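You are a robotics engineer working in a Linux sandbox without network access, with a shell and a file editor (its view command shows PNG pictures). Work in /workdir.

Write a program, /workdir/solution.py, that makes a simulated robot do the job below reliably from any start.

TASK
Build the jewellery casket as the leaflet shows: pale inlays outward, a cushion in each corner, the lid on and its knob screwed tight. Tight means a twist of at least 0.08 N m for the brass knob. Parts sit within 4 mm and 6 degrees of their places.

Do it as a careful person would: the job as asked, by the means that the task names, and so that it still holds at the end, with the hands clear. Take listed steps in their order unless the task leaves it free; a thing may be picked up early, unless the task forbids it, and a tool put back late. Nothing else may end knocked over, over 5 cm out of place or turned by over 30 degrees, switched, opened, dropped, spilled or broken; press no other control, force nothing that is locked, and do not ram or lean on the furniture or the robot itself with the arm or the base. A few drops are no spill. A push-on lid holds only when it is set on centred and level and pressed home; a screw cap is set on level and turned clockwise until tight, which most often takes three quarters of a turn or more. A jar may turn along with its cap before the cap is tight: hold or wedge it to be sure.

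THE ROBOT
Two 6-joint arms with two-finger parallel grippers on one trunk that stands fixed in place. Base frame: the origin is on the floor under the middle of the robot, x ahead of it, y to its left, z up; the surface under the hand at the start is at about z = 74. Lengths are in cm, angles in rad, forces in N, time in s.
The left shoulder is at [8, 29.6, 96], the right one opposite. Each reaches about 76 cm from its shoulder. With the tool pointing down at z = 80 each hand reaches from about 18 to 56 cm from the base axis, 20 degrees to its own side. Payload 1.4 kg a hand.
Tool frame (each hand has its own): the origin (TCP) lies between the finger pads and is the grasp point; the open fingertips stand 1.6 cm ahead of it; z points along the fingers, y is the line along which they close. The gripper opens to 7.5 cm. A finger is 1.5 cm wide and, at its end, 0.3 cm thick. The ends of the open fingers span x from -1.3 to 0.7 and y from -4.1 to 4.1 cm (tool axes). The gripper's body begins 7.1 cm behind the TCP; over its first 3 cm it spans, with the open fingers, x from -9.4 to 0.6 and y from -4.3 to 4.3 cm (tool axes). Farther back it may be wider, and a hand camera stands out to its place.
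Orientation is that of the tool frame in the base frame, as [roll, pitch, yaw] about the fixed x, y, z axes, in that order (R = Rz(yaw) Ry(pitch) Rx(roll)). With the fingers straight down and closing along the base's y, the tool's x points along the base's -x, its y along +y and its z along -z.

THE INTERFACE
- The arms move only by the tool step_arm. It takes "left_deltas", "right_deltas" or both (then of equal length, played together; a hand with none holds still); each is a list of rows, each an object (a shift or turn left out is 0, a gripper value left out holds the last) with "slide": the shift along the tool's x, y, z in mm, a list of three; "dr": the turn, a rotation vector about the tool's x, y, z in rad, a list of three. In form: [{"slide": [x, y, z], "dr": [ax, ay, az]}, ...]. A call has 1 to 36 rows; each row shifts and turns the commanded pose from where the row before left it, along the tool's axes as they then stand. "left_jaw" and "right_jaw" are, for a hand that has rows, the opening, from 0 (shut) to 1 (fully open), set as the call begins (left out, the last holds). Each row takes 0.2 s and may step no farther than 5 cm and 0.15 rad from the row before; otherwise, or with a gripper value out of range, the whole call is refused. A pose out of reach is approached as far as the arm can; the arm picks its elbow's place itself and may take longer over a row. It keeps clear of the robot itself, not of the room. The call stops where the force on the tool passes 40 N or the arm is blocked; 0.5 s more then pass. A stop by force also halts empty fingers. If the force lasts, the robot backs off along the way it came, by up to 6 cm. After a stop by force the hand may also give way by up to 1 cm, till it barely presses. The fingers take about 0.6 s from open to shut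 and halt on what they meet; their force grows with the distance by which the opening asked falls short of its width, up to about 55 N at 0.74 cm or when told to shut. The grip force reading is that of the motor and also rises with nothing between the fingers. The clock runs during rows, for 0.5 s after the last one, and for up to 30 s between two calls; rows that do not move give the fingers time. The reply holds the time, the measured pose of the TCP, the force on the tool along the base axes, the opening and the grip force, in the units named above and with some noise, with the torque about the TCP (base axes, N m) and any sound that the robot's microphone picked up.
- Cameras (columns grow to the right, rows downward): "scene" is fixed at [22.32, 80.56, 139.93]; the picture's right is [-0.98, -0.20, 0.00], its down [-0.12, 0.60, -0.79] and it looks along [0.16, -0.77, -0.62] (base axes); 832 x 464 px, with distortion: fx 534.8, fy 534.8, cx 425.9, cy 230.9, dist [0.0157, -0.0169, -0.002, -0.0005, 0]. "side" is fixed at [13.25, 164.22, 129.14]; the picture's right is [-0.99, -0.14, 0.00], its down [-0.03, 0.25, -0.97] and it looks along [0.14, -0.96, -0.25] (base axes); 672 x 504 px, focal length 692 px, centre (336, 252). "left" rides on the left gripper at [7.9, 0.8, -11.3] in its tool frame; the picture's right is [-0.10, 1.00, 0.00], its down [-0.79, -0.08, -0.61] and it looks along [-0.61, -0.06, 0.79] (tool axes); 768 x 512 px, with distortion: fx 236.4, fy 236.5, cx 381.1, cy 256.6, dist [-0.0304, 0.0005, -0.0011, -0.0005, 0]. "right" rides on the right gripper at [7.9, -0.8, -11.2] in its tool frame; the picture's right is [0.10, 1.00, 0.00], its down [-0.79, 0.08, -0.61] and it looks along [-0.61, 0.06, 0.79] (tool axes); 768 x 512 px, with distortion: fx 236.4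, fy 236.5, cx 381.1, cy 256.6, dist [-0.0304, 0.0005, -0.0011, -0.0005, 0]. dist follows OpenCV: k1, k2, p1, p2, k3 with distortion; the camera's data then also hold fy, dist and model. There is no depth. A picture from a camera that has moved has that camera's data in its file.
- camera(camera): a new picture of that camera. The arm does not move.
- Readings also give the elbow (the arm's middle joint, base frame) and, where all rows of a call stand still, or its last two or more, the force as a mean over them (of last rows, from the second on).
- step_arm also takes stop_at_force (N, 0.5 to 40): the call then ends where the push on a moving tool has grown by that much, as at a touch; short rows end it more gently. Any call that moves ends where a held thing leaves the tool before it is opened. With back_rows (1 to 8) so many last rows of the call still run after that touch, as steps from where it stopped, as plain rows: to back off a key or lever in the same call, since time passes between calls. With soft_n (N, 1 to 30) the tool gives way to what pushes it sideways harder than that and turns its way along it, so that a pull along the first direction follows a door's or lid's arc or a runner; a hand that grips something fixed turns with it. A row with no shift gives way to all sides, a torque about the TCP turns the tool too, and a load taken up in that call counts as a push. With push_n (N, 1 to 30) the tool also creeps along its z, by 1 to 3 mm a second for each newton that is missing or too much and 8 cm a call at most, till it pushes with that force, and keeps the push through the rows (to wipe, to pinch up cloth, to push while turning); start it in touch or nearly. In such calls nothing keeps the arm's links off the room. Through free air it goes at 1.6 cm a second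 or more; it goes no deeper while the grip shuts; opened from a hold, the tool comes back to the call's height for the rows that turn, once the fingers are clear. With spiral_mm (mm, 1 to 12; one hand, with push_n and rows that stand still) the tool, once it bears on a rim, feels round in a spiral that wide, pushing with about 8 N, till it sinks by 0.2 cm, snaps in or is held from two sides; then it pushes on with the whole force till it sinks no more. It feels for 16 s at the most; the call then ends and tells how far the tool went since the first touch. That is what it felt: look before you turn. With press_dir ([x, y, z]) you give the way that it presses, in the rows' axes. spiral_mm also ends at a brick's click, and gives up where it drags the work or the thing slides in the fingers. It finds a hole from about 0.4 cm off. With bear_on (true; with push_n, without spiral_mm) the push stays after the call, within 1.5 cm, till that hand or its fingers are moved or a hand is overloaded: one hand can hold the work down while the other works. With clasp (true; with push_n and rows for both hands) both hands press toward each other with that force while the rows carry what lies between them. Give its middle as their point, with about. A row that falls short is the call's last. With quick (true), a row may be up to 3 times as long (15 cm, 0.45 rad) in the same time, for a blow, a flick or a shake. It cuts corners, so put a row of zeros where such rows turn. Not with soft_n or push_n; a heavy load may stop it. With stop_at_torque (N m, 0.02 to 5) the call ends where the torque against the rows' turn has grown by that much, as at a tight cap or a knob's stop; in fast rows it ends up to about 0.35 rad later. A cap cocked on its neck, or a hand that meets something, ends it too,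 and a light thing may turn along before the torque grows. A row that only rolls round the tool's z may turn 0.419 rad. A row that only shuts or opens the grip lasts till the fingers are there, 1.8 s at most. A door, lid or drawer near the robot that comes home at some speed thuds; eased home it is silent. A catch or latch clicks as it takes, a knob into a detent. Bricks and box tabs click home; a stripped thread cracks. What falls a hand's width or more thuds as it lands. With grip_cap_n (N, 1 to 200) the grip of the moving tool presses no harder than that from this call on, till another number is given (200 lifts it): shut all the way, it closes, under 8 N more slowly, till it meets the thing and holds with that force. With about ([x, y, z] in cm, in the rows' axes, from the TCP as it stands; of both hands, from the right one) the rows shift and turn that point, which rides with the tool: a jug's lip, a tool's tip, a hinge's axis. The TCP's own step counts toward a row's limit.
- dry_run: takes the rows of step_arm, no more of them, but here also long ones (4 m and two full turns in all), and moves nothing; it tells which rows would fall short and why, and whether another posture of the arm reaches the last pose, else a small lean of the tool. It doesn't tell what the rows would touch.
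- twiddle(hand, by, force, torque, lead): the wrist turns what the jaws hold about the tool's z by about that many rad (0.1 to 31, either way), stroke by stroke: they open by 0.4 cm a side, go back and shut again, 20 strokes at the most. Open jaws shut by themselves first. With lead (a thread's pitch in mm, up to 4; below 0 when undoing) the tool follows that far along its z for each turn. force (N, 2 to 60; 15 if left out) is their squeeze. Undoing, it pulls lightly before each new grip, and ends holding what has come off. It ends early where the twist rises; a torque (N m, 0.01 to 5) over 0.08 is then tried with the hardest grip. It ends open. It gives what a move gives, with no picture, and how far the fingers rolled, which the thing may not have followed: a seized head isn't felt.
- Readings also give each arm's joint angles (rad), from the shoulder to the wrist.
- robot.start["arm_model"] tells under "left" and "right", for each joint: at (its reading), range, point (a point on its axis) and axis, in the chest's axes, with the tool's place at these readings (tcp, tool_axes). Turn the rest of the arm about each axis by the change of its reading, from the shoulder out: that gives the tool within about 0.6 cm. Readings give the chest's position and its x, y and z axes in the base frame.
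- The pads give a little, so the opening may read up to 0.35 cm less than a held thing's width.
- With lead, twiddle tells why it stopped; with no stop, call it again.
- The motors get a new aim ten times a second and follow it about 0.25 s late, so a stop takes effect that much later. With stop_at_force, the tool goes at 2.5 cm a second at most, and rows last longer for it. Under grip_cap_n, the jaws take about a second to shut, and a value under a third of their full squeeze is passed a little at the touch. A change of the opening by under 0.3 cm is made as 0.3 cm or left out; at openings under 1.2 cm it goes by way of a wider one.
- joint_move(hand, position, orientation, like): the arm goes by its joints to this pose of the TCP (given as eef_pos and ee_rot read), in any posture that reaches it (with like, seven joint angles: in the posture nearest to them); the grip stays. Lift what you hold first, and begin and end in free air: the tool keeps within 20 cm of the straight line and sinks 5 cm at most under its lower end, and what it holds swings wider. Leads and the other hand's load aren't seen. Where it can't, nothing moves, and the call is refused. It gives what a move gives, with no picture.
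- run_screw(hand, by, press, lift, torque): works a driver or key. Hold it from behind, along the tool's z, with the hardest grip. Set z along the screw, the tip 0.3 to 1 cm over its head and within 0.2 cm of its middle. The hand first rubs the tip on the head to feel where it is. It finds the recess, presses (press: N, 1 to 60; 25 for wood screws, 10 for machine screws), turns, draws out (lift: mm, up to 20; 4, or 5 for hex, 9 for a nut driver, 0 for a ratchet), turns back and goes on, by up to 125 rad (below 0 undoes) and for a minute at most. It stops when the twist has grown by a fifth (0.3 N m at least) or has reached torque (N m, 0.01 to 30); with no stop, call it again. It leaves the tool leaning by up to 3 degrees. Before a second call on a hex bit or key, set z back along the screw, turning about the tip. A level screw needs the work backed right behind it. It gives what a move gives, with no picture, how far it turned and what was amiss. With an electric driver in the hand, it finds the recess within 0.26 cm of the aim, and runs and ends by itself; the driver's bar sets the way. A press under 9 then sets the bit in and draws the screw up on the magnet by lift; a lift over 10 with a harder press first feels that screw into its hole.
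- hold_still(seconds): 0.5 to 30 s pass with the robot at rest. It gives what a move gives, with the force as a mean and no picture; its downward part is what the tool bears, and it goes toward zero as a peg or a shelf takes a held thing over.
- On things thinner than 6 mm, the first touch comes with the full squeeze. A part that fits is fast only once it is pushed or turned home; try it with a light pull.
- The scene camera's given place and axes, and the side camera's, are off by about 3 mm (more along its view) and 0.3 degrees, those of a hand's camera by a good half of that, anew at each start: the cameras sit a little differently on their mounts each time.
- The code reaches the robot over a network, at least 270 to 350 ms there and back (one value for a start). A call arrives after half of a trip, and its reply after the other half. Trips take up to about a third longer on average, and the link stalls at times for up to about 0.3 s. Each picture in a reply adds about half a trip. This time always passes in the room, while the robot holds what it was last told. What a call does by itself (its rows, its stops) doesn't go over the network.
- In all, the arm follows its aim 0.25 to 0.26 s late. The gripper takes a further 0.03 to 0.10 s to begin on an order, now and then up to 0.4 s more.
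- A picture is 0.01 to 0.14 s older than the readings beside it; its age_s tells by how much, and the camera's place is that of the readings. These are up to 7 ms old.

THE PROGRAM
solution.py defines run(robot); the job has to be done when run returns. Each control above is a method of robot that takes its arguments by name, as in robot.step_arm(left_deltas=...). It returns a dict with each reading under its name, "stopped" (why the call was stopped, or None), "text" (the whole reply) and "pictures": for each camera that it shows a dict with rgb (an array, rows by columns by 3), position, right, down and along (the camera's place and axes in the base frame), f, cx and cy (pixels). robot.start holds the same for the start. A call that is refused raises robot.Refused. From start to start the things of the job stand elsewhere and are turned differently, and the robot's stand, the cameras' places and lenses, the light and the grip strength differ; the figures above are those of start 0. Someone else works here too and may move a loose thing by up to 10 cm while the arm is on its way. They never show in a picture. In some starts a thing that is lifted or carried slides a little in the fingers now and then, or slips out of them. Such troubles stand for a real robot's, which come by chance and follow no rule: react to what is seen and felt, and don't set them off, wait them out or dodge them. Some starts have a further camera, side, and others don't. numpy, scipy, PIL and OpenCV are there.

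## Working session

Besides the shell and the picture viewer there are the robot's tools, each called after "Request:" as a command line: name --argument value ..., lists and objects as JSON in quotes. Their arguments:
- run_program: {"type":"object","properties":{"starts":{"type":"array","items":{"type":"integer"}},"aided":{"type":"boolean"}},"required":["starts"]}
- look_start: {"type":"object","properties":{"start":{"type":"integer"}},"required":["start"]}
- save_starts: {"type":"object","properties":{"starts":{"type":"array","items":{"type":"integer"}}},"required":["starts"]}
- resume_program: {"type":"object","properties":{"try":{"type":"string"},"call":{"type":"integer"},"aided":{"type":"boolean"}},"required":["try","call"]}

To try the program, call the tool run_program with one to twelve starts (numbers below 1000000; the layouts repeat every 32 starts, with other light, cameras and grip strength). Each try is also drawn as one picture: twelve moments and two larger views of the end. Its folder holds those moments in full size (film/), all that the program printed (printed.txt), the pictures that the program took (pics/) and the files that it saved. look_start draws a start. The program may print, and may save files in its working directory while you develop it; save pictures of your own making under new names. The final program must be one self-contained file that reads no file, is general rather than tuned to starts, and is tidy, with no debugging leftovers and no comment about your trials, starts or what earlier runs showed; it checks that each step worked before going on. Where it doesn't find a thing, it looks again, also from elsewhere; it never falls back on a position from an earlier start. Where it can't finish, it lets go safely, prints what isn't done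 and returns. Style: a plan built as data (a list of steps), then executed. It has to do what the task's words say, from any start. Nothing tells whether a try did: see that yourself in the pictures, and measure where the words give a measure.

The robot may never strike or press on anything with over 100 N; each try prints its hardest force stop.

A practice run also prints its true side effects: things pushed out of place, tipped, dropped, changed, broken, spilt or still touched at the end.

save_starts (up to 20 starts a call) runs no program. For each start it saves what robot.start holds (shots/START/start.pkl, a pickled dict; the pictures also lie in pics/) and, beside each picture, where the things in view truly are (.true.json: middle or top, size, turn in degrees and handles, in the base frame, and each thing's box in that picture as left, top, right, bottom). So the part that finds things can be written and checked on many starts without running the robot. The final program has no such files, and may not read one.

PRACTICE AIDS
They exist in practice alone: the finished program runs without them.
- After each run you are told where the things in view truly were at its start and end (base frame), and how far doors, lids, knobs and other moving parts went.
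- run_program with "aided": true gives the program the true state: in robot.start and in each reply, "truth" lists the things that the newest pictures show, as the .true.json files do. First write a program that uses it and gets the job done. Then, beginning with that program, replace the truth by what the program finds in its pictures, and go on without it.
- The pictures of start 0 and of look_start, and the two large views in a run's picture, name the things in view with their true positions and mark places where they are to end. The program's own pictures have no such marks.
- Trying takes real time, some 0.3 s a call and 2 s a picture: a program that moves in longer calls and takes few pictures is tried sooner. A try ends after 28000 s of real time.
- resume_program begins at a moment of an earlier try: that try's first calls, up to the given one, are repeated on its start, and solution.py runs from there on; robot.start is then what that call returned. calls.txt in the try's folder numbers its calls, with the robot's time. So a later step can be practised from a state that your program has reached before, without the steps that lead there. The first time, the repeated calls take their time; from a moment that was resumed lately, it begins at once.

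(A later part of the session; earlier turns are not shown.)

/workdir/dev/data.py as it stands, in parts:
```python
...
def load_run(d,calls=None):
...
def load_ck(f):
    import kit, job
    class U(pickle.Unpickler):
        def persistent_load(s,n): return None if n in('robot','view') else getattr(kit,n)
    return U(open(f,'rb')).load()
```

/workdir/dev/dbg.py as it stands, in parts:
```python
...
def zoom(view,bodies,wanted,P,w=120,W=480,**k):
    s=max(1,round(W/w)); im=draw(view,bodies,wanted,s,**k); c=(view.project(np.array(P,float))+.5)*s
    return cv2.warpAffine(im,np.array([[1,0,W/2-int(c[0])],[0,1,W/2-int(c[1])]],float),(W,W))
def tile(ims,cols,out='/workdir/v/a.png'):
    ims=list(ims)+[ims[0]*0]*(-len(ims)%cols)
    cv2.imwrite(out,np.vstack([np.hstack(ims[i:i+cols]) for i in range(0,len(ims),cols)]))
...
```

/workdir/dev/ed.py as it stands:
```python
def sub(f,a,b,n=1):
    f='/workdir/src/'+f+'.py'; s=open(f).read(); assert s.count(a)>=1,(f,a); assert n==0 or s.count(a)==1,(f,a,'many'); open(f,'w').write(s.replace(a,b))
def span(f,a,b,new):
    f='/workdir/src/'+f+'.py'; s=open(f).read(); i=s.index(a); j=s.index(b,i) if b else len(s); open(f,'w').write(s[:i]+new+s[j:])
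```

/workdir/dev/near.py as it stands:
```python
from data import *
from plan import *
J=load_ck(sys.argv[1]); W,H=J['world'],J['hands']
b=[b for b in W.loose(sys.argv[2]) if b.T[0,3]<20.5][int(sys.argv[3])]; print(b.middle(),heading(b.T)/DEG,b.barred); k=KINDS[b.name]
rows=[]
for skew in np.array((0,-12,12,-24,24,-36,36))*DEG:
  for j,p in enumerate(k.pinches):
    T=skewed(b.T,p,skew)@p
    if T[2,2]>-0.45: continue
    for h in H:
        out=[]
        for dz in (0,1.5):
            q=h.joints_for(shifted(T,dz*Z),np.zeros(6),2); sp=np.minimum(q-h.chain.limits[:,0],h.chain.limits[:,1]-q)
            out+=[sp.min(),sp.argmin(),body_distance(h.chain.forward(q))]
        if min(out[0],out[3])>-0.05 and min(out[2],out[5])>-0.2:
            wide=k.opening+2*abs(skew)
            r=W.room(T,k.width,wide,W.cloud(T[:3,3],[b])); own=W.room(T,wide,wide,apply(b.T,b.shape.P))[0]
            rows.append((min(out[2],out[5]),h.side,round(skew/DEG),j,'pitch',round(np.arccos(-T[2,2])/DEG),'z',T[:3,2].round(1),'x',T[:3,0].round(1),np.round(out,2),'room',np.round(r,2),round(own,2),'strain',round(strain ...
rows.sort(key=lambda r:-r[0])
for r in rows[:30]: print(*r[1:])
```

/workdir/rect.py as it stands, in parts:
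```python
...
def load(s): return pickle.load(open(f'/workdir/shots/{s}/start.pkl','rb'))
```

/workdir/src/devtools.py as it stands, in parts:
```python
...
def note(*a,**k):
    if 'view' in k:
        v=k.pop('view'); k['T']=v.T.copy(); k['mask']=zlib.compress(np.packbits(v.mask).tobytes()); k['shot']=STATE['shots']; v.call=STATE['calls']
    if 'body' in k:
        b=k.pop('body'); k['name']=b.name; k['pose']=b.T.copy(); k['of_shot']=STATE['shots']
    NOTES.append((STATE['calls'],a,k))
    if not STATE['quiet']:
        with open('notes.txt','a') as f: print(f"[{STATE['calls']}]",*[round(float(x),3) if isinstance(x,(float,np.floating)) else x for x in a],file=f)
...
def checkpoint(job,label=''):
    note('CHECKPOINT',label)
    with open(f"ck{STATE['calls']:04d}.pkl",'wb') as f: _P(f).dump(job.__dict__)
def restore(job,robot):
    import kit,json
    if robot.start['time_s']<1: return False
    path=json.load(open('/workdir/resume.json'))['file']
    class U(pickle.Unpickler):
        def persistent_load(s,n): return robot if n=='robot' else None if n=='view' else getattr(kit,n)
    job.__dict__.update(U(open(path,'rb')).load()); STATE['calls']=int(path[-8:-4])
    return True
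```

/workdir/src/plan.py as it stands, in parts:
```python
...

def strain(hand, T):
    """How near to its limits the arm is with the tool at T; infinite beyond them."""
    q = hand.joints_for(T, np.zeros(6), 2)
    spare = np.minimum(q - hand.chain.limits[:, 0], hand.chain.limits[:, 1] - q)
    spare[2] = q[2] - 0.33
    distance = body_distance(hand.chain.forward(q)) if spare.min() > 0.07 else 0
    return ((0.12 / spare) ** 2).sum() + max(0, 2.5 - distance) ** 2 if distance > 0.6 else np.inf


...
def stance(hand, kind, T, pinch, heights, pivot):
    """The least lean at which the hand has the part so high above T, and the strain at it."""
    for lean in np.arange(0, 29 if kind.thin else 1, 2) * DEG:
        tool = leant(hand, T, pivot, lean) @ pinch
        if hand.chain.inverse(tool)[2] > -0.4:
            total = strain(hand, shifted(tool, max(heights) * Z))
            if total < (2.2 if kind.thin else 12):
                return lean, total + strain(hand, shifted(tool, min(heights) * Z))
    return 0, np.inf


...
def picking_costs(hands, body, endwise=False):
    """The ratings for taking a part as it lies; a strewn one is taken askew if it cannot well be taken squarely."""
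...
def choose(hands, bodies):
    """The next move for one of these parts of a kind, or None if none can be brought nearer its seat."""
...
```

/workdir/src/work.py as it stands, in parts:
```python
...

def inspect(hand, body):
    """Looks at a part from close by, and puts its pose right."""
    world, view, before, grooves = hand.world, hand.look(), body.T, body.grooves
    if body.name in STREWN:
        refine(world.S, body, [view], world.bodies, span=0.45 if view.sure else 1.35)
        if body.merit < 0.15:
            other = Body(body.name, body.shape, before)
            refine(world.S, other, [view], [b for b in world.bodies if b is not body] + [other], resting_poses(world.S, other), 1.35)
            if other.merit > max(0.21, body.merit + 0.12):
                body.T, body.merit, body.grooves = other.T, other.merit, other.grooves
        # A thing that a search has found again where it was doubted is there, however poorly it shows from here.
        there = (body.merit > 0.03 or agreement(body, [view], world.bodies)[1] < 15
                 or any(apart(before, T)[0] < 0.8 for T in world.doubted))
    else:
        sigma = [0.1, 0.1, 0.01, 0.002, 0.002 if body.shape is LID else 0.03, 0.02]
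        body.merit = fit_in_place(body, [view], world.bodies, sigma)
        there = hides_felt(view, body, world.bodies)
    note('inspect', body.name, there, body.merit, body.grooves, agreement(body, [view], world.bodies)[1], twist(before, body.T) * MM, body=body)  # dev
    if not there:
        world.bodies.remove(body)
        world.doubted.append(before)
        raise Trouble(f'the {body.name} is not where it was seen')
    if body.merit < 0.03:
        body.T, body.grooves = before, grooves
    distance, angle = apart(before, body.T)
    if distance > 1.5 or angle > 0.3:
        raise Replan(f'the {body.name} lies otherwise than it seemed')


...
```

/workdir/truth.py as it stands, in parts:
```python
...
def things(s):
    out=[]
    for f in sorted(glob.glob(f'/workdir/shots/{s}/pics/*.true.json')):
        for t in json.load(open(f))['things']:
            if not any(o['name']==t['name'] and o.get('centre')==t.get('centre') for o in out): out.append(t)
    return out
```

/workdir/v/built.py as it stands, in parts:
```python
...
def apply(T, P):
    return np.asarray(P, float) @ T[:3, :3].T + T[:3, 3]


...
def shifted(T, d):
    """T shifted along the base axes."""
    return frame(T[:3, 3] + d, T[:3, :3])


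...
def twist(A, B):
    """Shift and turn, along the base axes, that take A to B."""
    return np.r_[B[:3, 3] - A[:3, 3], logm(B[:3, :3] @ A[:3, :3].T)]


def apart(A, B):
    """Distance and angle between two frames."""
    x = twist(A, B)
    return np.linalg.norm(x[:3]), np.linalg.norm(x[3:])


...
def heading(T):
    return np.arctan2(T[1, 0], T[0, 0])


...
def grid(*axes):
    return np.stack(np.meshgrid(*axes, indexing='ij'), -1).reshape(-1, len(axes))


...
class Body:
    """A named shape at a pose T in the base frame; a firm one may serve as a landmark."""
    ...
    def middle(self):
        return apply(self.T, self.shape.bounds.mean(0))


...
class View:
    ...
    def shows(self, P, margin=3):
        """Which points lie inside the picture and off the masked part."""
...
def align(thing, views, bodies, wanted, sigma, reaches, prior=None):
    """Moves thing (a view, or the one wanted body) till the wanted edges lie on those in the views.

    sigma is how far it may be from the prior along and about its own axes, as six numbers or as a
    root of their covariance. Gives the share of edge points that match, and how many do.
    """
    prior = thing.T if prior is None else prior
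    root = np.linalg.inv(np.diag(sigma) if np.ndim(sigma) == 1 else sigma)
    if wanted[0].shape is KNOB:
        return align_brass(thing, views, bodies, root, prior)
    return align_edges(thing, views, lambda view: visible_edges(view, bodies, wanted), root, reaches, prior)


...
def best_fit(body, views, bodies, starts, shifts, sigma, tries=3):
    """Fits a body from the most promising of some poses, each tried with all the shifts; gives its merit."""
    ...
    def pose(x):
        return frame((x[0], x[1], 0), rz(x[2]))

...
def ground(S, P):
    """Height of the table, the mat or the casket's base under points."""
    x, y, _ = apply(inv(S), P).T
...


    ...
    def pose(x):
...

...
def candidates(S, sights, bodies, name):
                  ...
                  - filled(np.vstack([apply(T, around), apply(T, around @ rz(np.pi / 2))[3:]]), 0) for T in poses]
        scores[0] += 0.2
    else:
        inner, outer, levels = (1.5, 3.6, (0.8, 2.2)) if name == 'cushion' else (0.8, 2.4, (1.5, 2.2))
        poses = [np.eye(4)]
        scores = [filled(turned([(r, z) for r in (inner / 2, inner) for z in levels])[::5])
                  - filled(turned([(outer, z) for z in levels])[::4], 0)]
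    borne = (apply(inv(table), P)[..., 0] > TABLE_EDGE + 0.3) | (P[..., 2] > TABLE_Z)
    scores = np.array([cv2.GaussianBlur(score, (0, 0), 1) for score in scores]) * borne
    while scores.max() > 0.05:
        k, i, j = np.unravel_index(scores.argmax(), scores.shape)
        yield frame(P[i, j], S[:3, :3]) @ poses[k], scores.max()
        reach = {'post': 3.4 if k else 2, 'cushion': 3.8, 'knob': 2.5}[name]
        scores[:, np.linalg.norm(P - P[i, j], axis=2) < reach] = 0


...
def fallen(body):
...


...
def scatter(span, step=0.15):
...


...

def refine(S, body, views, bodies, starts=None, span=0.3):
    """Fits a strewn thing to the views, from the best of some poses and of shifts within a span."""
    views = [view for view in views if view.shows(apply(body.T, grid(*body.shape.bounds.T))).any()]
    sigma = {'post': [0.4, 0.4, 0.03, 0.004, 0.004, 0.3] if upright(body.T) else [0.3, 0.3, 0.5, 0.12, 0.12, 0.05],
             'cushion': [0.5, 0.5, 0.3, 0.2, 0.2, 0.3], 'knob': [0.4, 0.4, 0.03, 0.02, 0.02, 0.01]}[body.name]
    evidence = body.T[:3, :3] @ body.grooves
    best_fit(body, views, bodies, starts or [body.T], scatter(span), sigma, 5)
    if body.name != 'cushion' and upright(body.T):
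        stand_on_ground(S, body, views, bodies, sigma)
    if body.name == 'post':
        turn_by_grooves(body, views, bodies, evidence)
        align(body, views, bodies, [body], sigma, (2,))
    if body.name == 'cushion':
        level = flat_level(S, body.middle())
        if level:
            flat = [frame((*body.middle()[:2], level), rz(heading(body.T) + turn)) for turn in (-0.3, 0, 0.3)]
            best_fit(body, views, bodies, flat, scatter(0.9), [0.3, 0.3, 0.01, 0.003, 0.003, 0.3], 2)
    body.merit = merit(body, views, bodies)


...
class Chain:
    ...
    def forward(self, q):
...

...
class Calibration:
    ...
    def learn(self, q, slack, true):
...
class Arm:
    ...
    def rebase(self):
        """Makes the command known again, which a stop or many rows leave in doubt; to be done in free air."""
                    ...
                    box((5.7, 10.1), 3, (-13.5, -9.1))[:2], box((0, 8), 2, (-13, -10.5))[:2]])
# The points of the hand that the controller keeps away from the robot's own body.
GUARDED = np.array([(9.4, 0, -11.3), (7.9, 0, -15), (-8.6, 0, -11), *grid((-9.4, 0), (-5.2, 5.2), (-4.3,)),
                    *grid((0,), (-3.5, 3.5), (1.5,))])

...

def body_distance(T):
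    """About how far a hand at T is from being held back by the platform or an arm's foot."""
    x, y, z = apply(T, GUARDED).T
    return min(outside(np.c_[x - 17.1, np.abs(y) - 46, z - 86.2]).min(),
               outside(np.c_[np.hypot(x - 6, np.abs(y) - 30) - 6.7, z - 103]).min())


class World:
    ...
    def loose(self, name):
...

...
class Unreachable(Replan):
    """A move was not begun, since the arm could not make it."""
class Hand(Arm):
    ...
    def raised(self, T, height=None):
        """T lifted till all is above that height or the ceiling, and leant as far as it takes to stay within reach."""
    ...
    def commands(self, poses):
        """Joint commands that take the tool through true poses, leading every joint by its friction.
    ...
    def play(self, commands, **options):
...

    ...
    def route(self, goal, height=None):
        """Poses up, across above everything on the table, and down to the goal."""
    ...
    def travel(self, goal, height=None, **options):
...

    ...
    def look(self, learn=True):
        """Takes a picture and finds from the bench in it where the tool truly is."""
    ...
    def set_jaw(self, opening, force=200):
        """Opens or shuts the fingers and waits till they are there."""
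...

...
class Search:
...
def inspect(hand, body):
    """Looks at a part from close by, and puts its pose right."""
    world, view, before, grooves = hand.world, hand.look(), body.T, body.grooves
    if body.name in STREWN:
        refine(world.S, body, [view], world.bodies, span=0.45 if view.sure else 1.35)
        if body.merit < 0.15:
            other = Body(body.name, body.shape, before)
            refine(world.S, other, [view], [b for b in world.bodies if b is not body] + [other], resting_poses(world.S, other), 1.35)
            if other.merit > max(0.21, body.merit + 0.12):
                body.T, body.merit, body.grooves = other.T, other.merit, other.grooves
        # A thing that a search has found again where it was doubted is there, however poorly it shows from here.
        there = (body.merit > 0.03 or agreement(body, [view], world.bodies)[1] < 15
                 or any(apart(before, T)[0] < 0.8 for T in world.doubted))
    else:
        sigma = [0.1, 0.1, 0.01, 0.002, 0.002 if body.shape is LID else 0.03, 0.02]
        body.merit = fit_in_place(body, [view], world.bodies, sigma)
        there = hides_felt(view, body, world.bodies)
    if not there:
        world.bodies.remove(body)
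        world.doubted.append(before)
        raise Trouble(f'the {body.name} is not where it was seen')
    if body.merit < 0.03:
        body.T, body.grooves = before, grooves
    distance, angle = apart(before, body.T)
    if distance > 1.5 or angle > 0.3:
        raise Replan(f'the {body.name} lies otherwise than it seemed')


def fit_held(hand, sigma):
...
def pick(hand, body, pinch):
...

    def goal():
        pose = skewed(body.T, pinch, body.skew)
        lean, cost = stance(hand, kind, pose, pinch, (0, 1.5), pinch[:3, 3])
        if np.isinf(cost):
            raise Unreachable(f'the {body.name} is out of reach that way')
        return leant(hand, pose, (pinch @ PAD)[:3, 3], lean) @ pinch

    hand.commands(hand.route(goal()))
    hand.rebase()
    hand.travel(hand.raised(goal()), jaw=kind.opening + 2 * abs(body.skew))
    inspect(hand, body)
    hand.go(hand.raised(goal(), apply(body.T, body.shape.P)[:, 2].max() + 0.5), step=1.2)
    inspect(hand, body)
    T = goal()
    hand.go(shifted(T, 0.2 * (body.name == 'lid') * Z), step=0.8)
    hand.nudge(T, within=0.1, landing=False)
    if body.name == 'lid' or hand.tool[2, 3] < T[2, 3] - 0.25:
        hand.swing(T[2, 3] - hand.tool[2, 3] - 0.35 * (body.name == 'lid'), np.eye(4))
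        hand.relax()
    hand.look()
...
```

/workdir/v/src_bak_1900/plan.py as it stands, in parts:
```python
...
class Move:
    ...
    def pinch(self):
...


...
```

```bash
cd /workdir; cp -r src v/src_bak_2015; cd dev; cat > /tmp/e1.py <<'EOF'
from ed import *
# gap-aware guard
sub('room',"""GUARDED = np.array([(9.4, 0, -11.3), (7.9, 0, -15), (-8.6, 0, -11), *grid((-9.4, 0), (-5.2, 5.2), (-4.3,)),
                    *grid((0,), (-3.5, 3.5), (1.5,))])""","""GUARDED = np.array([(9.4, 0, -11.3), (7.9, 0, -15), (-8.6, 0, -11), *grid((-9.4, 0), (-5.2, 5.2), (-4.3,))])""")
sub('room',"# The points of the hand that the controller","# The points of the hand, beside its fingertips, that the controller")
sub('room',"""def body_distance(T):
    \"\"\"About how far a hand at T is from being held back by the platform or an arm's foot.\"\"\"
    x, y, z = apply(T, GUARDED).T""","""def body_distance(T, gap=6.6):
    \"\"\"About how far a hand at T is from being held back by the platform or an arm's foot.\"\"\"
    x, y, z = apply(T, np.vstack([GUARDED, grid((0,), (-gap / 2 - 0.2, gap / 2 + 0.2), (1.5,))])).T""")
sub('plan',"def strain(hand, T):","def strain(hand, T, gap=6.6):")
sub('plan',"body_distance(hand.chain.forward(q)) if spare","body_distance(hand.chain.forward(q), gap) if spare")
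sub('plan',"if distance > 0.6 else np.inf","if distance > 0.15 else np.inf")
sub('plan',"""            total = strain(hand, shifted(tool, max(heights) * Z))
            if total < (2.2 if kind.thin else 12):
                return lean, total + strain(hand, shifted(tool, min(heights) * Z))""","""            total = strain(hand, shifted(tool, max(heights) * Z), kind.opening + 0.6)
            if total < (2.2 if kind.thin else 12):
                return lean, total + strain(hand, shifted(tool, min(heights) * Z), kind.opening + 0.6)""")
sub('work',"""        lean, cost = stance(hand, kind, pose, pinch, (0, 1.5), pinch[:3, 3])
        if np.isinf(cost):
            raise Unreachable(f'the {body.name} is out of reach that way')
""","""        lean, _ = stance(hand, kind, pose, pinch, (0, 1.5), pinch[:3, 3])
""")
sub('work',"""    hand.commands(hand.route(goal()))
    hand.rebase()
    hand.travel(hand.raised(goal()), jaw=kind.opening + 2 * abs(body.skew))
""","""    hand.rebase()
    hand.play([hand.command], jaw=kind.opening + 2 * abs(body.skew))
    hand.travel(hand.raised(goal()))
""")
sub('work',"""    if body.merit < 0.03:
        body.T, body.grooves = before, grooves
    distance, angle = apart(before, body.T)
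    if distance > 1.5 or angle > 0.3:
""","""    distance, angle = apart(before, body.T)
    if body.merit < (0.15 if distance > 0.6 else 0.03):
        body.T, body.grooves = before, grooves
    elif distance > 1.5 or angle > 0.3:
""")
sub('find',"""    scores = np.array([cv2.GaussianBlur(score, (0, 0), 1) for score in scores]) * borne
""","""    scores = np.array([cv2.GaussianBlur(score, (0, 0), 1) for score in scores]) * borne
    # The shadow of the platform looks like a thing that lies along it.
    scores[1:, P[..., 0] < 18.5] = 0
""")
EOF
python /tmp/e1.py; cat > ch.py <<'EOF'
from data import *
from plan import *
J=load_ck(sys.argv[1]); W,H=J['world'],J['hands']; STATE['quiet']=True
bodies=W.loose(sys.argv[2])
for b in bodies: b.barred=[]; print(b.middle(),heading(b.T)/DEG,'cost',picking_costs(H,b).min(1),b.skew/DEG)
m=choose(H,bodies)
if m: print(m.hand.side,m.body.middle(),m.target[:3,3],m.final,m.body.skew/DEG,m.body.endwise,'pick tool',Rotation.from_matrix((m.body.T@m.pinch)[:3,:3]@DOWN).as_euler('xyz')/DEG)
else: print(None)
EOF
for c in 0032 0128 0146 0206; do python ch.py ../runs/034_start4024/ck$c.pkl post; done
```

```text
[28.866 24.706 78.22 ] -178.81238232402004 cost [0.347 2.425] 0.0
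[ 25.972 -12.607  78.203] 174.94011958684308 cost [0.582 0.356] 0.0
[24.771 -0.101 78.212] -163.49291781905072 cost [0.403 0.385] 0.0
[18.059  0.229 77.097] -56.11354058833097 cost [inf inf] 0.0
right [ 25.972 -12.607  78.203] [45.673  2.286 75.45 ] True 0.0 False pick tool [ -0.042 -14.999  -5.049]
[28.866 24.706 78.22 ] -178.81238232402004 cost [0.346 2.384] 0.0
[18.059  0.229 77.097] -56.11354058833097 cost [   inf 17.002] -24.0
right [18.059  0.229 77.097] [24.569 -3.2   75.1  ] False -24.0 False pick tool [ 0.062 30.01  33.918]
[28.866 24.706 78.22 ] -178.81238232402004 cost [0.346 2.421] 0.0
[18.122  0.201 77.125] -56.25747780840379 cost [inf inf] 0.0
left [28.866 24.706 78.22 ] [34.473  2.293 75.45 ] True 0.0 False pick tool [-0.     0.088  1.188]
[18.122  0.201 77.125] -56.25747780840379 cost [inf inf] 0.0
NoneTraceback (most recent call last):
  File "/tmp/e1.py", line 1, in <module>
    from ed import *
ModuleNotFoundError: No module named 'ed'
```

```bash
cd /workdir/dev; PYTHONPATH=. python /tmp/e1.py; for c in 0032 0128 0146 0206; do python ch.py ../runs/034_start4024/ck$c.pkl post; done; python near.py ../runs/034_start4024/ck0146.pkl post 0 | head -20
```

```text
[28.866 24.706 78.22 ] -178.81238232402004 cost [0.347 2.425] 0.0
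[ 25.972 -12.607  78.203] 174.94011958684308 cost [0.582 0.356] 0.0
[24.771 -0.101 78.212] -163.49291781905072 cost [0.403 0.385] 0.0
[18.059  0.229 77.097] -56.11354058833097 cost [inf inf] 0.0
right [ 25.972 -12.607  78.203] [45.673  2.286 75.45 ] True 0.0 False pick tool [ -0.042 -14.999  -5.049]
[28.866 24.706 78.22 ] -178.81238232402004 cost [0.346 2.384] 0.0
[18.059  0.229 77.097] -56.11354058833097 cost [15.904 12.804] -24.0
left [18.059  0.229 77.097] [45.683 18.286 75.45 ] True -24.0 False pick tool [ 0.056 15.01  33.901]
[28.866 24.706 78.22 ] -178.81238232402004 cost [0.346 2.421] 0.0
[18.122  0.201 77.125] -56.25747780840379 cost [15.656 14.385] -24.0
left [18.122  0.201 77.125] [45.683 18.286 75.45 ] True -24.0 False pick tool [ 0.007 15.022 33.744]
[18.122  0.201 77.125] -56.25747780840379 cost [15.716 14.385] -24.0
left [18.122  0.201 77.125] [45.683 18.286 75.45 ] True -24.0 False pick tool [ 0.007 15.022 33.744]
[18.122  0.201 77.125] -56.25747780840379 []
left -36 150 pitch 30 z [-0.5  0.  -0.9] x [-0.9  0.   0.5] [0.51 3.   0.49 0.47 3.   0.49] room [0.15 3.62] 0.59 strain 4.1 4.2
left -36 151 pitch 15 z [-0.3  0.  -1. ] x [-1.   0.   0.3] [0.72 3.   0.49 0.67 3.   0.49] room [0.37 4.35] 0.59 strain 4.1 4.1
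right -24 151 pitch 15 z [-0.3 -0.  -1. ] x [-1.  -0.2  0.3] [0.68 3.   0.38 0.63 3.   0.37] room [0.43 4.35] 0.66 strain 4.6 4.6
right -36 151 pitch 15 z [-0.3  0.  -1. ] x [-1.   0.   0.3] [0.75 3.   0.31 0.7  3.   0.29] room [0.37 4.35] 0.59 strain 4.9 4.9
right -24 150 pitch 30 z [-0.5 -0.1 -0.9] x [-0.9 -0.1  0.5] [0.44 3.   0.29 0.4  3.   0.27] room [0.28 3.62] 0.63 strain 5.0 5.1
right -36 150 pitch 30 z [-0.5  0.  -0.9] x [-0.9  0.   0.5] [0.57 3.   0.26 0.52 3.   0.24] room [0.15 3.62] 0.59 strain 5.1 5.2
left -36 84 pitch 55 z [-0.8  0.  -0.6] x [-0.6  0.   0.8] [0.07 3.   0.19 0.05 3.   0.18] room [-1.14 -0.12] 0.82 strain 8.2 inf
left -36 83 pitch 50 z [-0.8  0.  -0.6] x [-0.6  0.   0.8] [0.17 3.   0.17 0.14 3.   0.16] room [-0.69  0.73] 0.83 strain 6.0 6.3
left -36 82 pitch 45 z [-0.7  0.  -0.7] x [-0.7  0.   0.7] [0.27 3.   0.14 0.23 3.   0.13] room [-0.26  1.6 ] 0.85 strain inf inf
left -24 151 pitch 15 z [-0.3 -0.  -1. ] x [-1.  -0.2  0.3] [0.8  3.   0.11 0.75 3.   0.1 ] room [0.43 4.35] 0.66 strain inf inf
left -24 150 pitch 30 z [-0.5 -0.1 -0.9] x [-0.9 -0.1  0.5] [0.65 3.   0.05 0.61 3.   0.05] room [0.28 3.62] 0.63 strain inf inf
left -36 21 pitch 0 z [-0.  0. -1.] x [-1.  0.  0.] [ 0.93  3.   -0.14  0.87  3.   -0.14] room [0.25 3.45] 1.04 strain inf inf
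left -36 20 pitch 5 z [-0.1  0.  -1. ] x [-1.   0.   0.1] [ 0.88  3.   -0.15  0.82  3.   -0.15] room [0.22 3.41] 1.04 strain inf inf
left -36 15 pitch 30 z [-0.5  0.  -0.9] x [-0.9  0.   0.5] [ 0.55  3.   -0.15  0.5   3.   -0.16] room [0.01 2.81] 1.04 strain inf inf
left -36 19 pitch 10 z [-0.2  0.  -1. ] x [-1.   0.   0.2] [ 0.82  3.   -0.15  0.77  3.   -0.16] room [0.18 3.37] 1.04 strain inf inf
right -36 84 pitch 55 z [-0.8  0.  -0.6] x [-0.6  0.   0.8] [ 0.16  3.   -0.14  0.13  3.   -0.16] room [-1.14 -0.12] 0.82 strain inf inf
left -36 16 pitch 25 z [-0.4  0.  -0.9] x [-0.9  0.   0.4] [ 0.62  3.   -0.16  0.58  3.   -0.16] room [0.06 3.01] 1.04 strain inf inf
left -36 18 pitch 15 z [-0.3  0.  -1. ] x [-1.   0.   0.3] [ 0.76  3.   -0.16  0.71  3.   -0.16] room [0.15 3.34] 1.04 strain inf inf
left -36 17 pitch 20 z [-0.3  0.  -0.9] x [-0.9  0.   0.3] [ 0.69  3.   -0.16  0.65  3.   -0.16] room [0.12 3.2 ] 1.04 strain inf inf
```

```bash
cd /workdir/dev; cat > /tmp/e2.py <<'EOF'
from ed import *
sub('work',"    hand.play([hand.command], jaw=kind.opening + 2 * abs(body.skew))\n","    hand.set_jaw(kind.opening + 2 * abs(body.skew))\n")
EOF
PYTHONPATH=. python /tmp/e2.py; cd ..; grep -n "TROUBLE\|GIVEUP\|CRASH\|DONE\|CHECKPOINT\|move \|inspect" runs/034_start4020/notes.txt | cut -c1-220 | sed -n 14,70p; grep -n "look" runs/034_start4020/notes.txt | awk -F'[][]' '$2>262 && $2<330' | cut -c1-200 | head -20
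```

```text
210:[166] CHECKPOINT cushion
211:[166] move right [33.65 -7.82 76.21] [ 45.88 -38.12  75.1 ] False 0.0 tool [-0.  10.  44.9]
215:[171] inspect cushion True 0.416 [0. 0. 0.] 62 [-2.54  0.87  2.71  2.35  1.41 -0.54]
218:[174] inspect cushion True 0.419 [0. 0. 0.] 64 [-2.27  0.42  1.54  1.4  -1.25  1.89]
241:[198] CHECKPOINT mat
315:[263] CHECKPOINT post
317:[263] move left [70.85 18.52 75.01] [34.52 14.98 75.99] False 0.0 tool [ -0.  -40.   57.8]
321:[268] inspect post True 0.331 [-0.36 -1.   -0.  ] 92 [-5.62  1.91 -3.2  -7.75  3.88 -8.33]
322:[268] TROUBLE the post is out of reach that way
324:[269] CHECKPOINT post
346:[298] TROUBLE no post is found that a hand can bring to its place
348:[299] CHECKPOINT post
350:[299] move left [70.83 18.55 75.03] [34.52 14.98 75.99] False 0.0 tool [ -0.  -40.   57.8]
354:[304] inspect post True 0.342 [-0.24 -0.93 -0.  ] 92 [-6.95  1.83 -3.67 -6.22  5.99 -8.76]
355:[304] TROUBLE the post is out of reach that way
357:[305] CHECKPOINT post
379:[334] TROUBLE no post is found that a hand can bring to its place
381:[335] CHECKPOINT post
383:[335] move left [70.83 18.52 75.01] [34.52 14.98 75.99] False 0.0 tool [ -0.  -40.   57.8]
387:[340] inspect post True 0.342 [-0.5 -0.8 -0. ] 92 [-5.55  2.98 -3.16 -6.47  4.85 -8.08]
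388:[340] TROUBLE the post is out of reach that way
390:[341] CHECKPOINT post
412:[370] TROUBLE no post is found that a hand can bring to its place
414:[371] CHECKPOINT post
416:[371] move left [70.85 18.51 75.  ] [34.52 14.98 75.99] False 0.0 tool [ -0.  -40.   57.8]
420:[376] inspect post True 0.345 [-0.3 -1.  -0. ] 92 [-4.21  2.31 -3.27 -6.62  2.92 -7.61]
421:[376] TROUBLE the post is out of reach that way
423:[377] CHECKPOINT post
445:[406] TROUBLE no post is found that a hand can bring to its place
446:[406] GIVEUP no post is found that a hand can bring to its place
448:[407] CHECKPOINT mat
313:[263] look left 0.92 679 [ 0.35  0.42  0.82  0.08 -0.05  0.09]
320:[268] look left 0.0 0 [ 0.  0.  0. -0. -0. -0.]
329:[275] look right 0.9 636 [-0.31  0.93 -0.23 -0.02 -0.26  0.04]
331:[278] look right 0.95 275 [-1.87 -1.23 -1.63  0.16 -0.4   0.17]
333:[281] look right 0.91 979 [-1.2   0.95 -1.67 -0.16 -0.01  0.11]
335:[284] look right 0.87 391 [ 0.19  0.77 -0.64 -0.21 -0.03  0.29]
338:[289] look left 0.93 772 [ 0.28 -1.07 -1.81 -0.14 -0.1   0.2 ]
340:[292] look left 0.9 872 [-1.79  0.07 -1.53 -0.05  0.22  0.01]
342:[295] look left 0.92 1105 [-0.58 -0.34 -1.8   0.43  0.09  0.1 ]
344:[298] look left 0.96 311 [ 0.21 -0.79 -1.15  0.14  0.02  0.05]
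353:[304] look left 0.0 0 [ 0.  0. -0.  0.  0. -0.]
362:[311] look right 0.89 1000 [-0.67  0.52 -0.56 -0.02  0.13 -0.02]
364:[314] look right 0.95 254 [-2.12 -1.37 -0.27  0.15 -0.35  0.06]
366:[317] look right 0.94 1190 [-0.29  0.63 -0.81 -0.15 -0.16  0.09]
368:[320] look right 0.91 517 [ 0.41  0.56 -0.22 -0.24 -0.08  0.1 ]
371:[325] look left 0.91 1073 [-0.05  0.27 -0.02 -0.13  0.23  0.11]
373:[328] look left 0.86 729 [-0.41  0.01  0.02 -0.15  0.02 -0.01]
```

```bash
cd /workdir/dev; cat > /tmp/e3.py <<'EOF'
from ed import *
sub('see',"""    sigma is how far it may be from the prior along and about its own axes, as six numbers or as a
    root of their covariance. Gives the share of edge points that match, and how many do.
    \"\"\"
    prior = thing.T if prior is None else prior
""","""    sigma is how far it may be from the prior along and about its own axes: six numbers, a root of their
    covariance, or a function that gives either for a pose. Gives the share of edge points that match, and how many do.
    \"\"\"
    prior = thing.T if prior is None else prior
    sigma = sigma(prior) if callable(sigma) else sigma
""")
span('find',"def refine(","    evidence = body","""def on_the_ground(T):
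    \"\"\"How far a thing at T may be off that can only have slid and turned on the ground.\"\"\"
    return np.kron(np.eye(2), T[:3, :3].T) * (0.4, 0.4, 0.03, 0.004, 0.004, 0.3)


def refine(S, body, views, bodies, starts=None, span=0.3):
    \"\"\"Fits a strewn thing to the views, from the best of some poses and of shifts within a span.\"\"\"
    views = [view for view in views if view.shows(apply(body.T, grid(*body.shape.bounds.T))).any()]
    sigma = {'post': [0.3, 0.3, 0.5, 0.12, 0.12, 0.05] if fallen(body) and len(views) > 1 else on_the_ground,
             'cushion': [0.5, 0.5, 0.3, 0.2, 0.2, 0.3], 'knob': on_the_ground}[body.name]
""")
EOF
PYTHONPATH=. python /tmp/e3.py; cat > /tmp/t.py <<'EOF'
from data import *
from plan import *
import copy
J=load_ck('../runs/034_start4020/ck0263.pkl'); W=J['world']; STATE['quiet']=True
print([ (t['centre'],t.get('yaw'),t.get('size')) for t in things(20) if 'post' in t['name']])
L=load_run('034_start4020',lambda c:c in (268,304,340,376))
b=[b for b in W.loose('post')][0]; T0=b.T
print(b.middle(),b.T[:3,2],np.arctan2(b.T[1,2],b.T[0,2])/DEG)
for v in L['views']:
    v.sure=False; b.T=T0; b.grooves=np.zeros(3)
    refine(W.S,b,[v],W.bodies,span=1.35)
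    print(v.call,b.merit,b.middle(),b.T[:3,2],np.arctan2(b.T[1,2],b.T[0,2])/DEG, v.T[:3,3])
EOF
PYTHONPATH=. python /tmp/t.py
```

```text
Traceback (most recent call last):
  File "/tmp/t.py", line 1, in <module>
    from data import *
  File "/workdir/dev/data.py", line 1, in <module>
    from dbg import *
  File "/workdir/dev/dbg.py", line 2, in <module>
    from see import *
  File "/workdir/src/see.py", line 2, in <module>
    import cv2
ModuleNotFoundError: No module named 'cv2'
```

```bash
cd /workdir/dev; echo $PYTHONPATH; cp /tmp/t.py t_tmp.py; python t_tmp.py
```

```text
[([70.9, 18.6, 74.9], -21.0, [1.8, 1.8, 6.2]), ([33.5, -16.9, 77.1], 123.0, [1.8, 1.8, 6.2]), ([43.8, -0.5, 78.2], -165.0, [1.8, 1.8, 6.2]), ([45.4, 4.1, 78.2], -66.0, [1.8, 1.8, 6.2])]
[70.847 18.525 75.006] [0.357 0.934 0.01 ] 69.07805725339871
268 0.2420569259087558 [69.912 18.576 75.002] [0.342 0.94  0.009] 70.00248576443111 [57.978 24.476 88.27 ]
304 0.2369414229332049 [69.739 18.606 75.003] [0.349 0.937 0.01 ] 69.54575450360949 [57.683 24.527 87.881]
340 0.24627142581133019 [70.05  19.084 75.003] [0.348 0.938 0.01 ] 69.65092294902192 [57.755 24.411 87.903]
376 0.24259783773510415 [70.07  18.629 75.005] [0.347 0.938 0.01 ] 69.70484639958391 [58.037 24.385 88.162]
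```

```bash
cd /workdir/dev; cat dbg.py | head -50; cat shw.py
```

```text
import sys; sys.path.insert(0,'/workdir/src')
from see import *
from arm import *
import pickle
np.set_printoptions(precision=3,suppress=True,linewidth=200)
def draw(view,bodies,wanted=None,s=2,mask=True,room=.3,col=(255,255,0)):
    im=cv2.resize((255*(view.rgb/255)**.65).astype(np.uint8),None,fx=s,fy=s,interpolation=cv2.INTER_CUBIC)[...,::-1].copy()
    P,_,_=visible_edges(view,bodies,wanted or bodies,room)
    for p in view.project(P): cv2.circle(im,tuple(np.round(((p+.5)*s-.5)*16).astype(int)),11,col,-1,cv2.LINE_AA,4)
    if mask:
        cs,_=cv2.findContours(cv2.resize(view.mask.astype(np.uint8),None,fx=s,fy=s,interpolation=cv2.INTER_NEAREST),cv2.RETR_LIST,cv2.CHAIN_APPROX_NONE); cv2.drawContours(im,cs,-1,(0,0,255),1)
    return im
def zoom(view,bodies,wanted,P,w=120,W=480,**k):
    s=max(1,round(W/w)); im=draw(view,bodies,wanted,s,**k); c=(view.project(np.array(P,float))+.5)*s
    return cv2.warpAffine(im,np.array([[1,0,W/2-int(c[0])],[0,1,W/2-int(c[1])]],float),(W,W))
def tile(ims,cols,out='/workdir/v/a.png'):
    ims=list(ims)+[ims[0]*0]*(-len(ims)%cols)
    cv2.imwrite(out,np.vstack([np.hstack(ims[i:i+cols]) for i in range(0,len(ims),cols)]))
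def kit_bodies(bx,by):
    S=frame((bx,by,0))
    return [Body('bench',BENCH,S)]+[Body(f'r{k}',s,S@frame((RACK_X-k*RACK_PITCH,RACK_Y,MAT_Z))) for k,s in enumerate(RACKED)]+[Body('lid',LID,S@frame(LID_REST))]
def scatter(x,y,c,title='',W=440,H=400):
    im=np.full((H,W,3),255,np.uint8); x,y,c=map(np.array,(x,y,c)); fx=lambda v:(35+(v-x.min())/np.ptp(x)*(W-45)); fy=lambda v:(H-22-(v-y.min())/np.ptp(y)*(H-45))
    for v,f,hor in((x,fx,0),(y,fy,1)):
        st=10**np.floor(np.log10(np.ptp(v)/3)); st*=1 if np.ptp(v)/st<9 else 2 if np.ptp(v)/st<18 else 5
        for t in np.arange(np.ceil(v.min()/st)*st,v.max(),st):
            p=int(f(t)); cv2.line(im,(0,p) if hor else (p,0),(W,p) if hor else (p,H),(220,220,220)); cv2.putText(im,'%g'%round(t,4),(0,p) if hor else (p-8,H-5),0,.38,(0,0,0))
    col=cv2.applyColorMap((255*(c-c.min())/(np.ptp(c)+1e-9)).astype(np.uint8)[None],cv2.COLORMAP_JET)[0]
    for a,b,k in zip(x,y,col): cv2.circle(im,(int(fx(a)),int(fy(b))),2,k.tolist(),-1)
    cv2.putText(im,title+' c %.3g..%.3g'%(c.min(),c.max()),(5,12),0,.42,(0,0,0)); return im
"""shw.py run call[:cm] ... : like show.py, but the hand camera's picture (top) with fitted edges (below)."""
from data import *
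from plan import KINDS
def shown(L,call,cm=9,W=330):
    c,a,k=[n for n in L['notes'] if n[0]==call and 'pose' in n[2]][-1]
    v=[v for v in L['views'] if v.k['shot']<=k['of_shot'] and v.what[0]=='look'][-1]; b=Body(k['name'],KINDS[k['name']].shape,k['pose']); P=b.middle()
    im=crop(v,P,cm,W,.6); C=apply(inv(v.T),P); s=W/(cm*v.f[0]/C[2]); c0=v.project(P); im2=im.copy()
    for p in v.project(visible_edges(v,[b,Body('g',Shape([box(300,300,(0,70),TABLE)]),np.eye(4))],[b],.3)[0]): cv2.circle(im2,tuple(np.round(((p-c0)*s+W/2)*16).astype(int)),14,(255,255,0),-1,cv2.LINE_AA,4)
    cv2.putText(im,f'{call} {a[0]}',(3,14),0,.5,(255,255,255)); return im,im2
if __name__=='__main__':
    want=[[float(x) for x in a.split(':')] for a in sys.argv[2:]]; L=load_run(sys.argv[1],lambda c:any(-3<c-w[0]<=0 for w in want))
    ims=[shown(L,int(w[0]),*w[1:2]) for w in want]; out=[]
    for i in range(0,len(ims),4):
        g=ims[i:i+4]; pad=[g[0][0]*0]*(4-len(g))*(len(ims)>4); out+=[x[0] for x in g]+pad+[x[1] for x in g]+pad
    tile(out,min(4,len(ims)))
```

```bash
cd /workdir/dev; cat > t_tmp.py <<'EOF'
from data import *
from plan import *
J=load_ck('../runs/034_start4020/ck0263.pkl'); W=J['world']; STATE['quiet']=True
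L=load_run('034_start4020',lambda c:c in (268,))
b=[b for b in W.loose('post')][0]; T0=b.T; v=L['views'][0]; v.sure=False
ims=[zoom(v,W.bodies,[b],b.middle(),w=130,W=520)]
refine(W.S,b,[v],W.bodies,span=1.35); ims.append(zoom(v,W.bodies,[b],b.middle(),w=130,W=520))
b.T=[k for c,a,k in L['notes'] if c==268 and 'pose' in k][0]['pose']; ims.append(zoom(v,W.bodies,[b],b.middle(),w=130,W=520))
tile(ims,3)
EOF
python t_tmp.py
```

```text
(no output)
```

View /workdir/v/a.png

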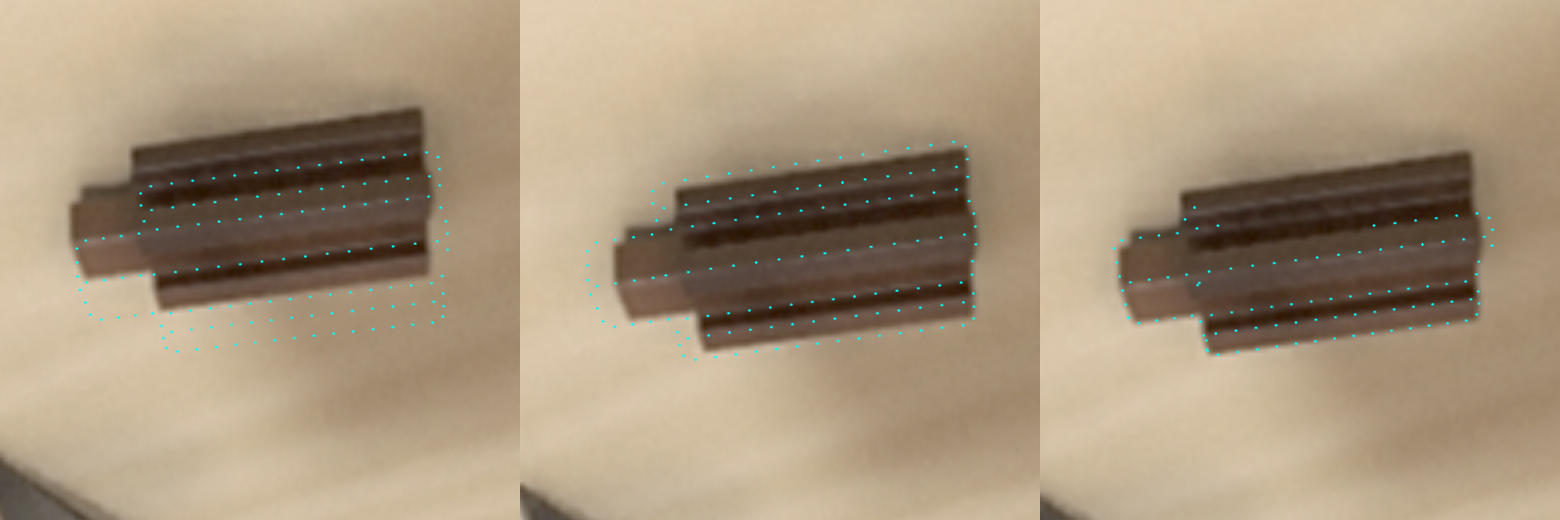

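```bash
cd /workdir/dev; cat > e_tmp.py <<'EOF'
from ed import *
sub('find',"if fallen(body) and len(views) > 1 else","if fallen(body) and all(v.sure for v in views) else")
sub('work','''def inspect(hand, body):
    """Looks at a part from close by, and puts its pose right."""
    world, view, before, grooves = hand.world, hand.look(), body.T, body.grooves
''','''def steer_by(hand, view, body):
    """Where nothing of the bench is in sight, a part that has kept its place tells where the hand truly is."""
    seen = Body(body.name, body.shape, body.T)
    worth = best_fit(seen, [view], [seen], [body.T], scatter(1.5), [1, 1, 1, 0.01, 0.01, 0.01])
    note('steered', worth, twist(body.T, seen.T) * MM)  # dev
    if worth > 0.2:
        view.T = body.T @ inv(seen.T) @ view.T
        hand.calibration.learn(hand.q, hand.slack, view.T @ inv(hand.mount))


def inspect(hand, body):
    """Looks at a part from close by, and puts its pose right."""
    world, view, before, grooves = hand.world, hand.look(), body.T, body.grooves
    if fallen(body) and not view.sure:
        steer_by(hand, view, body)
''')
EOF
python e_tmp.py; cat > t_tmp.py <<'EOF'
from data import *
from work import *
J=load_ck('../runs/034_start4020/ck0263.pkl'); W=J['world']; STATE['quiet']=True
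L=load_run('034_start4020',lambda c:c in (268,304,340,376))
b=[b for b in W.loose('post')][0]; T0=b.T; ims=[]
for v in L['views']:
    v.sure=False; b.T=T0; T=v.T
    steer_by(J['hands'][0],v,b); print(NOTES[-1][1], twist(T,v.T)*MM)
    refine(W.S,b,[v],W.bodies,span=1.35); print(b.merit,twist(T0,b.T)*MM); ims.append(zoom(v,W.bodies,[b],b.middle(),w=130,W=390))
tile(ims,4)
EOF
python t_tmp.py
```

```text
('steered', np.float64(0.345069683390641), array([  0.735,  -1.809, -10.048,  -0.327,   0.002,   0.217])) [-0.399  1.44  10.558  0.327 -0.002 -0.217]
0.3470322137015508 [ 0.158 -0.064 -0.056 -0.061 -0.006  0.2  ]
('steered', np.float64(0.34563210666420396), array([-0.852, -1.547, -9.803, -0.254, -0.048,  0.123])) [ 1.164  1.187 10.306  0.254  0.048 -0.123]
0.3472126173178309 [ 0.107 -0.052 -0.042 -0.055 -0.008  0.123]
('steered', np.float64(0.3478862108208905), array([ 0.432, -0.506, -9.411, -0.353, -0.035,  0.226])) [ 0.002  0.124 10.028  0.353  0.035 -0.226]
0.3487621821844172 [ 0.093 -0.047 -0.023 -0.049 -0.034  0.126]
('steered', np.float64(0.33875292317044475), array([ 1.641, -1.006, -9.2  , -0.326, -0.084,  0.154])) [-1.196  0.518  9.878  0.326  0.084 -0.154]
0.33923731721351563 [ 0.099 -0.044 -0.037 -0.072 -0.033  0.105]
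```

View /workdir/v/a.png

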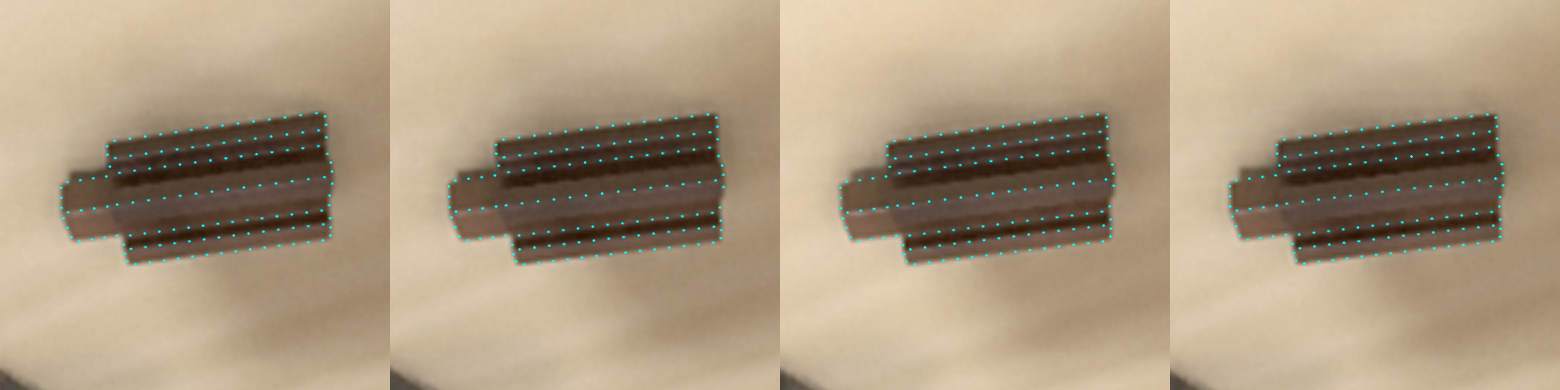

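```bash
cd /workdir; python - <<'EOF'
s=open('src/devtools.py').read()
s=s.replace("""    note('CHECKPOINT',label)
""","""    note('CHECKPOINT',label)
    if label==STATE.get('stop'): job.world=None; job.busy=[]; raise RuntimeError('dev stop')
""").replace("""    path=json.load(open('/workdir/resume.json'))['file']
""","""    conf=json.load(open('/workdir/resume.json')); path=conf['file']; STATE['stop']=conf.get('stop')
""")
open('src/devtools.py','w').write(s)
EOF
echo '{"file": "/workdir/runs/034_start4020/ck0263.pkl", "stop": "long panel"}' > resume.json; cat solution.py
```

```text
import sys; sys.path.insert(0,'/workdir/src'); from job import *
```

Request:
resume_program --try "034_start4020" --call 263

```text
start 4020: the program ran to its end; ended at 4422 s after 1786 calls; force stops 0; side effects: none; picture: runs/036_start4020/film.png
truly, at the start (base frame, cm): corner post middle [70.9, 18.6, 74.9], turned -21.0 degrees; corner post middle [33.5, -16.9, 77.1], turned 123.0 degrees; corner post middle [43.8, -0.5, 78.2], turned -165.0 degrees; corner post middle [45.4, 4.1, 78.2], turned -66.0 degrees; long side panel middle [63.4, 14.5, 77.6], turned -90.0 degrees; long side panel middle [59.1, 14.5, 77.6], turned -90.0 degrees; short end panel middle [54.8, 14.5, 77.6], turned -90.0 degrees; short end panel middle [50.5, 14.5, 77.6], turned -90.0 degrees; long divider middle [46.2, 14.5, 76.8], turned -90.0 degrees; cross divider middle [41.9, 14.5, 76.8], turned -90.0 degrees; cross divider middle [37.6, 14.5, 76.8], turned -90.0 degrees; red velvet cushion middle [40.5, -23.4, 76.5], turned 143.0 degrees; red velvet cushion middle [42.1, -46.1, 76.5], turned -128.0 degrees; red velvet cushion middle [33.7, -7.7, 76.3], turned -80.0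 degrees; red velvet cushion middle [41.9, -30.6, 76.5], turned -85.0 degrees; casket lid middle [58.7, -35.0, 77.5], turned -90.0 degrees
truly, at the end (base frame, cm): corner post middle [46.3, -29.2, 76.0], turned 179.0 degrees; corner post middle [48.4, -1.7, 78.6], turned 89.0 degrees; corner post middle [48.1, -17.7, 78.6], turned 179.0 degrees; corner post middle [59.3, -17.9, 78.6], turned -91.0 degrees; long side panel middle [62.7, 14.5, 77.6], turned -91.0 degrees; long side panel middle [58.4, 14.6, 77.6], turned -91.0 degrees; short end panel middle [54.1, 14.7, 77.6], turned -91.0 degrees; short end panel middle [49.8, 14.8, 77.6], turned -91.0 degrees; long divider middle [45.5, 14.9, 76.8], turned -91.0 degrees; cross divider middle [41.2, 14.9, 76.8], turned -91.0 degrees; cross divider middle [36.9, 15.0, 76.8], turned -91.0 degrees; red velvet cushion middle [39.2, -22.9, 76.5], turned 142.0 degrees; red velvet cushion middle [40.4, -45.7, 76.5], turned -129.0 degrees; red velvet cushion middle [44.8, -37.7, 76.5], turned -46.0 degrees; red velvet cushion middle [40.4, -30.2, 76.5], turned -86.0 degrees; casket lid middle [57.2, -34.9, 77.5], turned -91.0 degrees
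Stopped, since the post takes too many moves. Not done: fit post, fit long panel, fit short panel, fit long divider, fit cross divider, fit cushion, fit lid, fit knob, tighten knob, fit lid with knob, push_back mat
```

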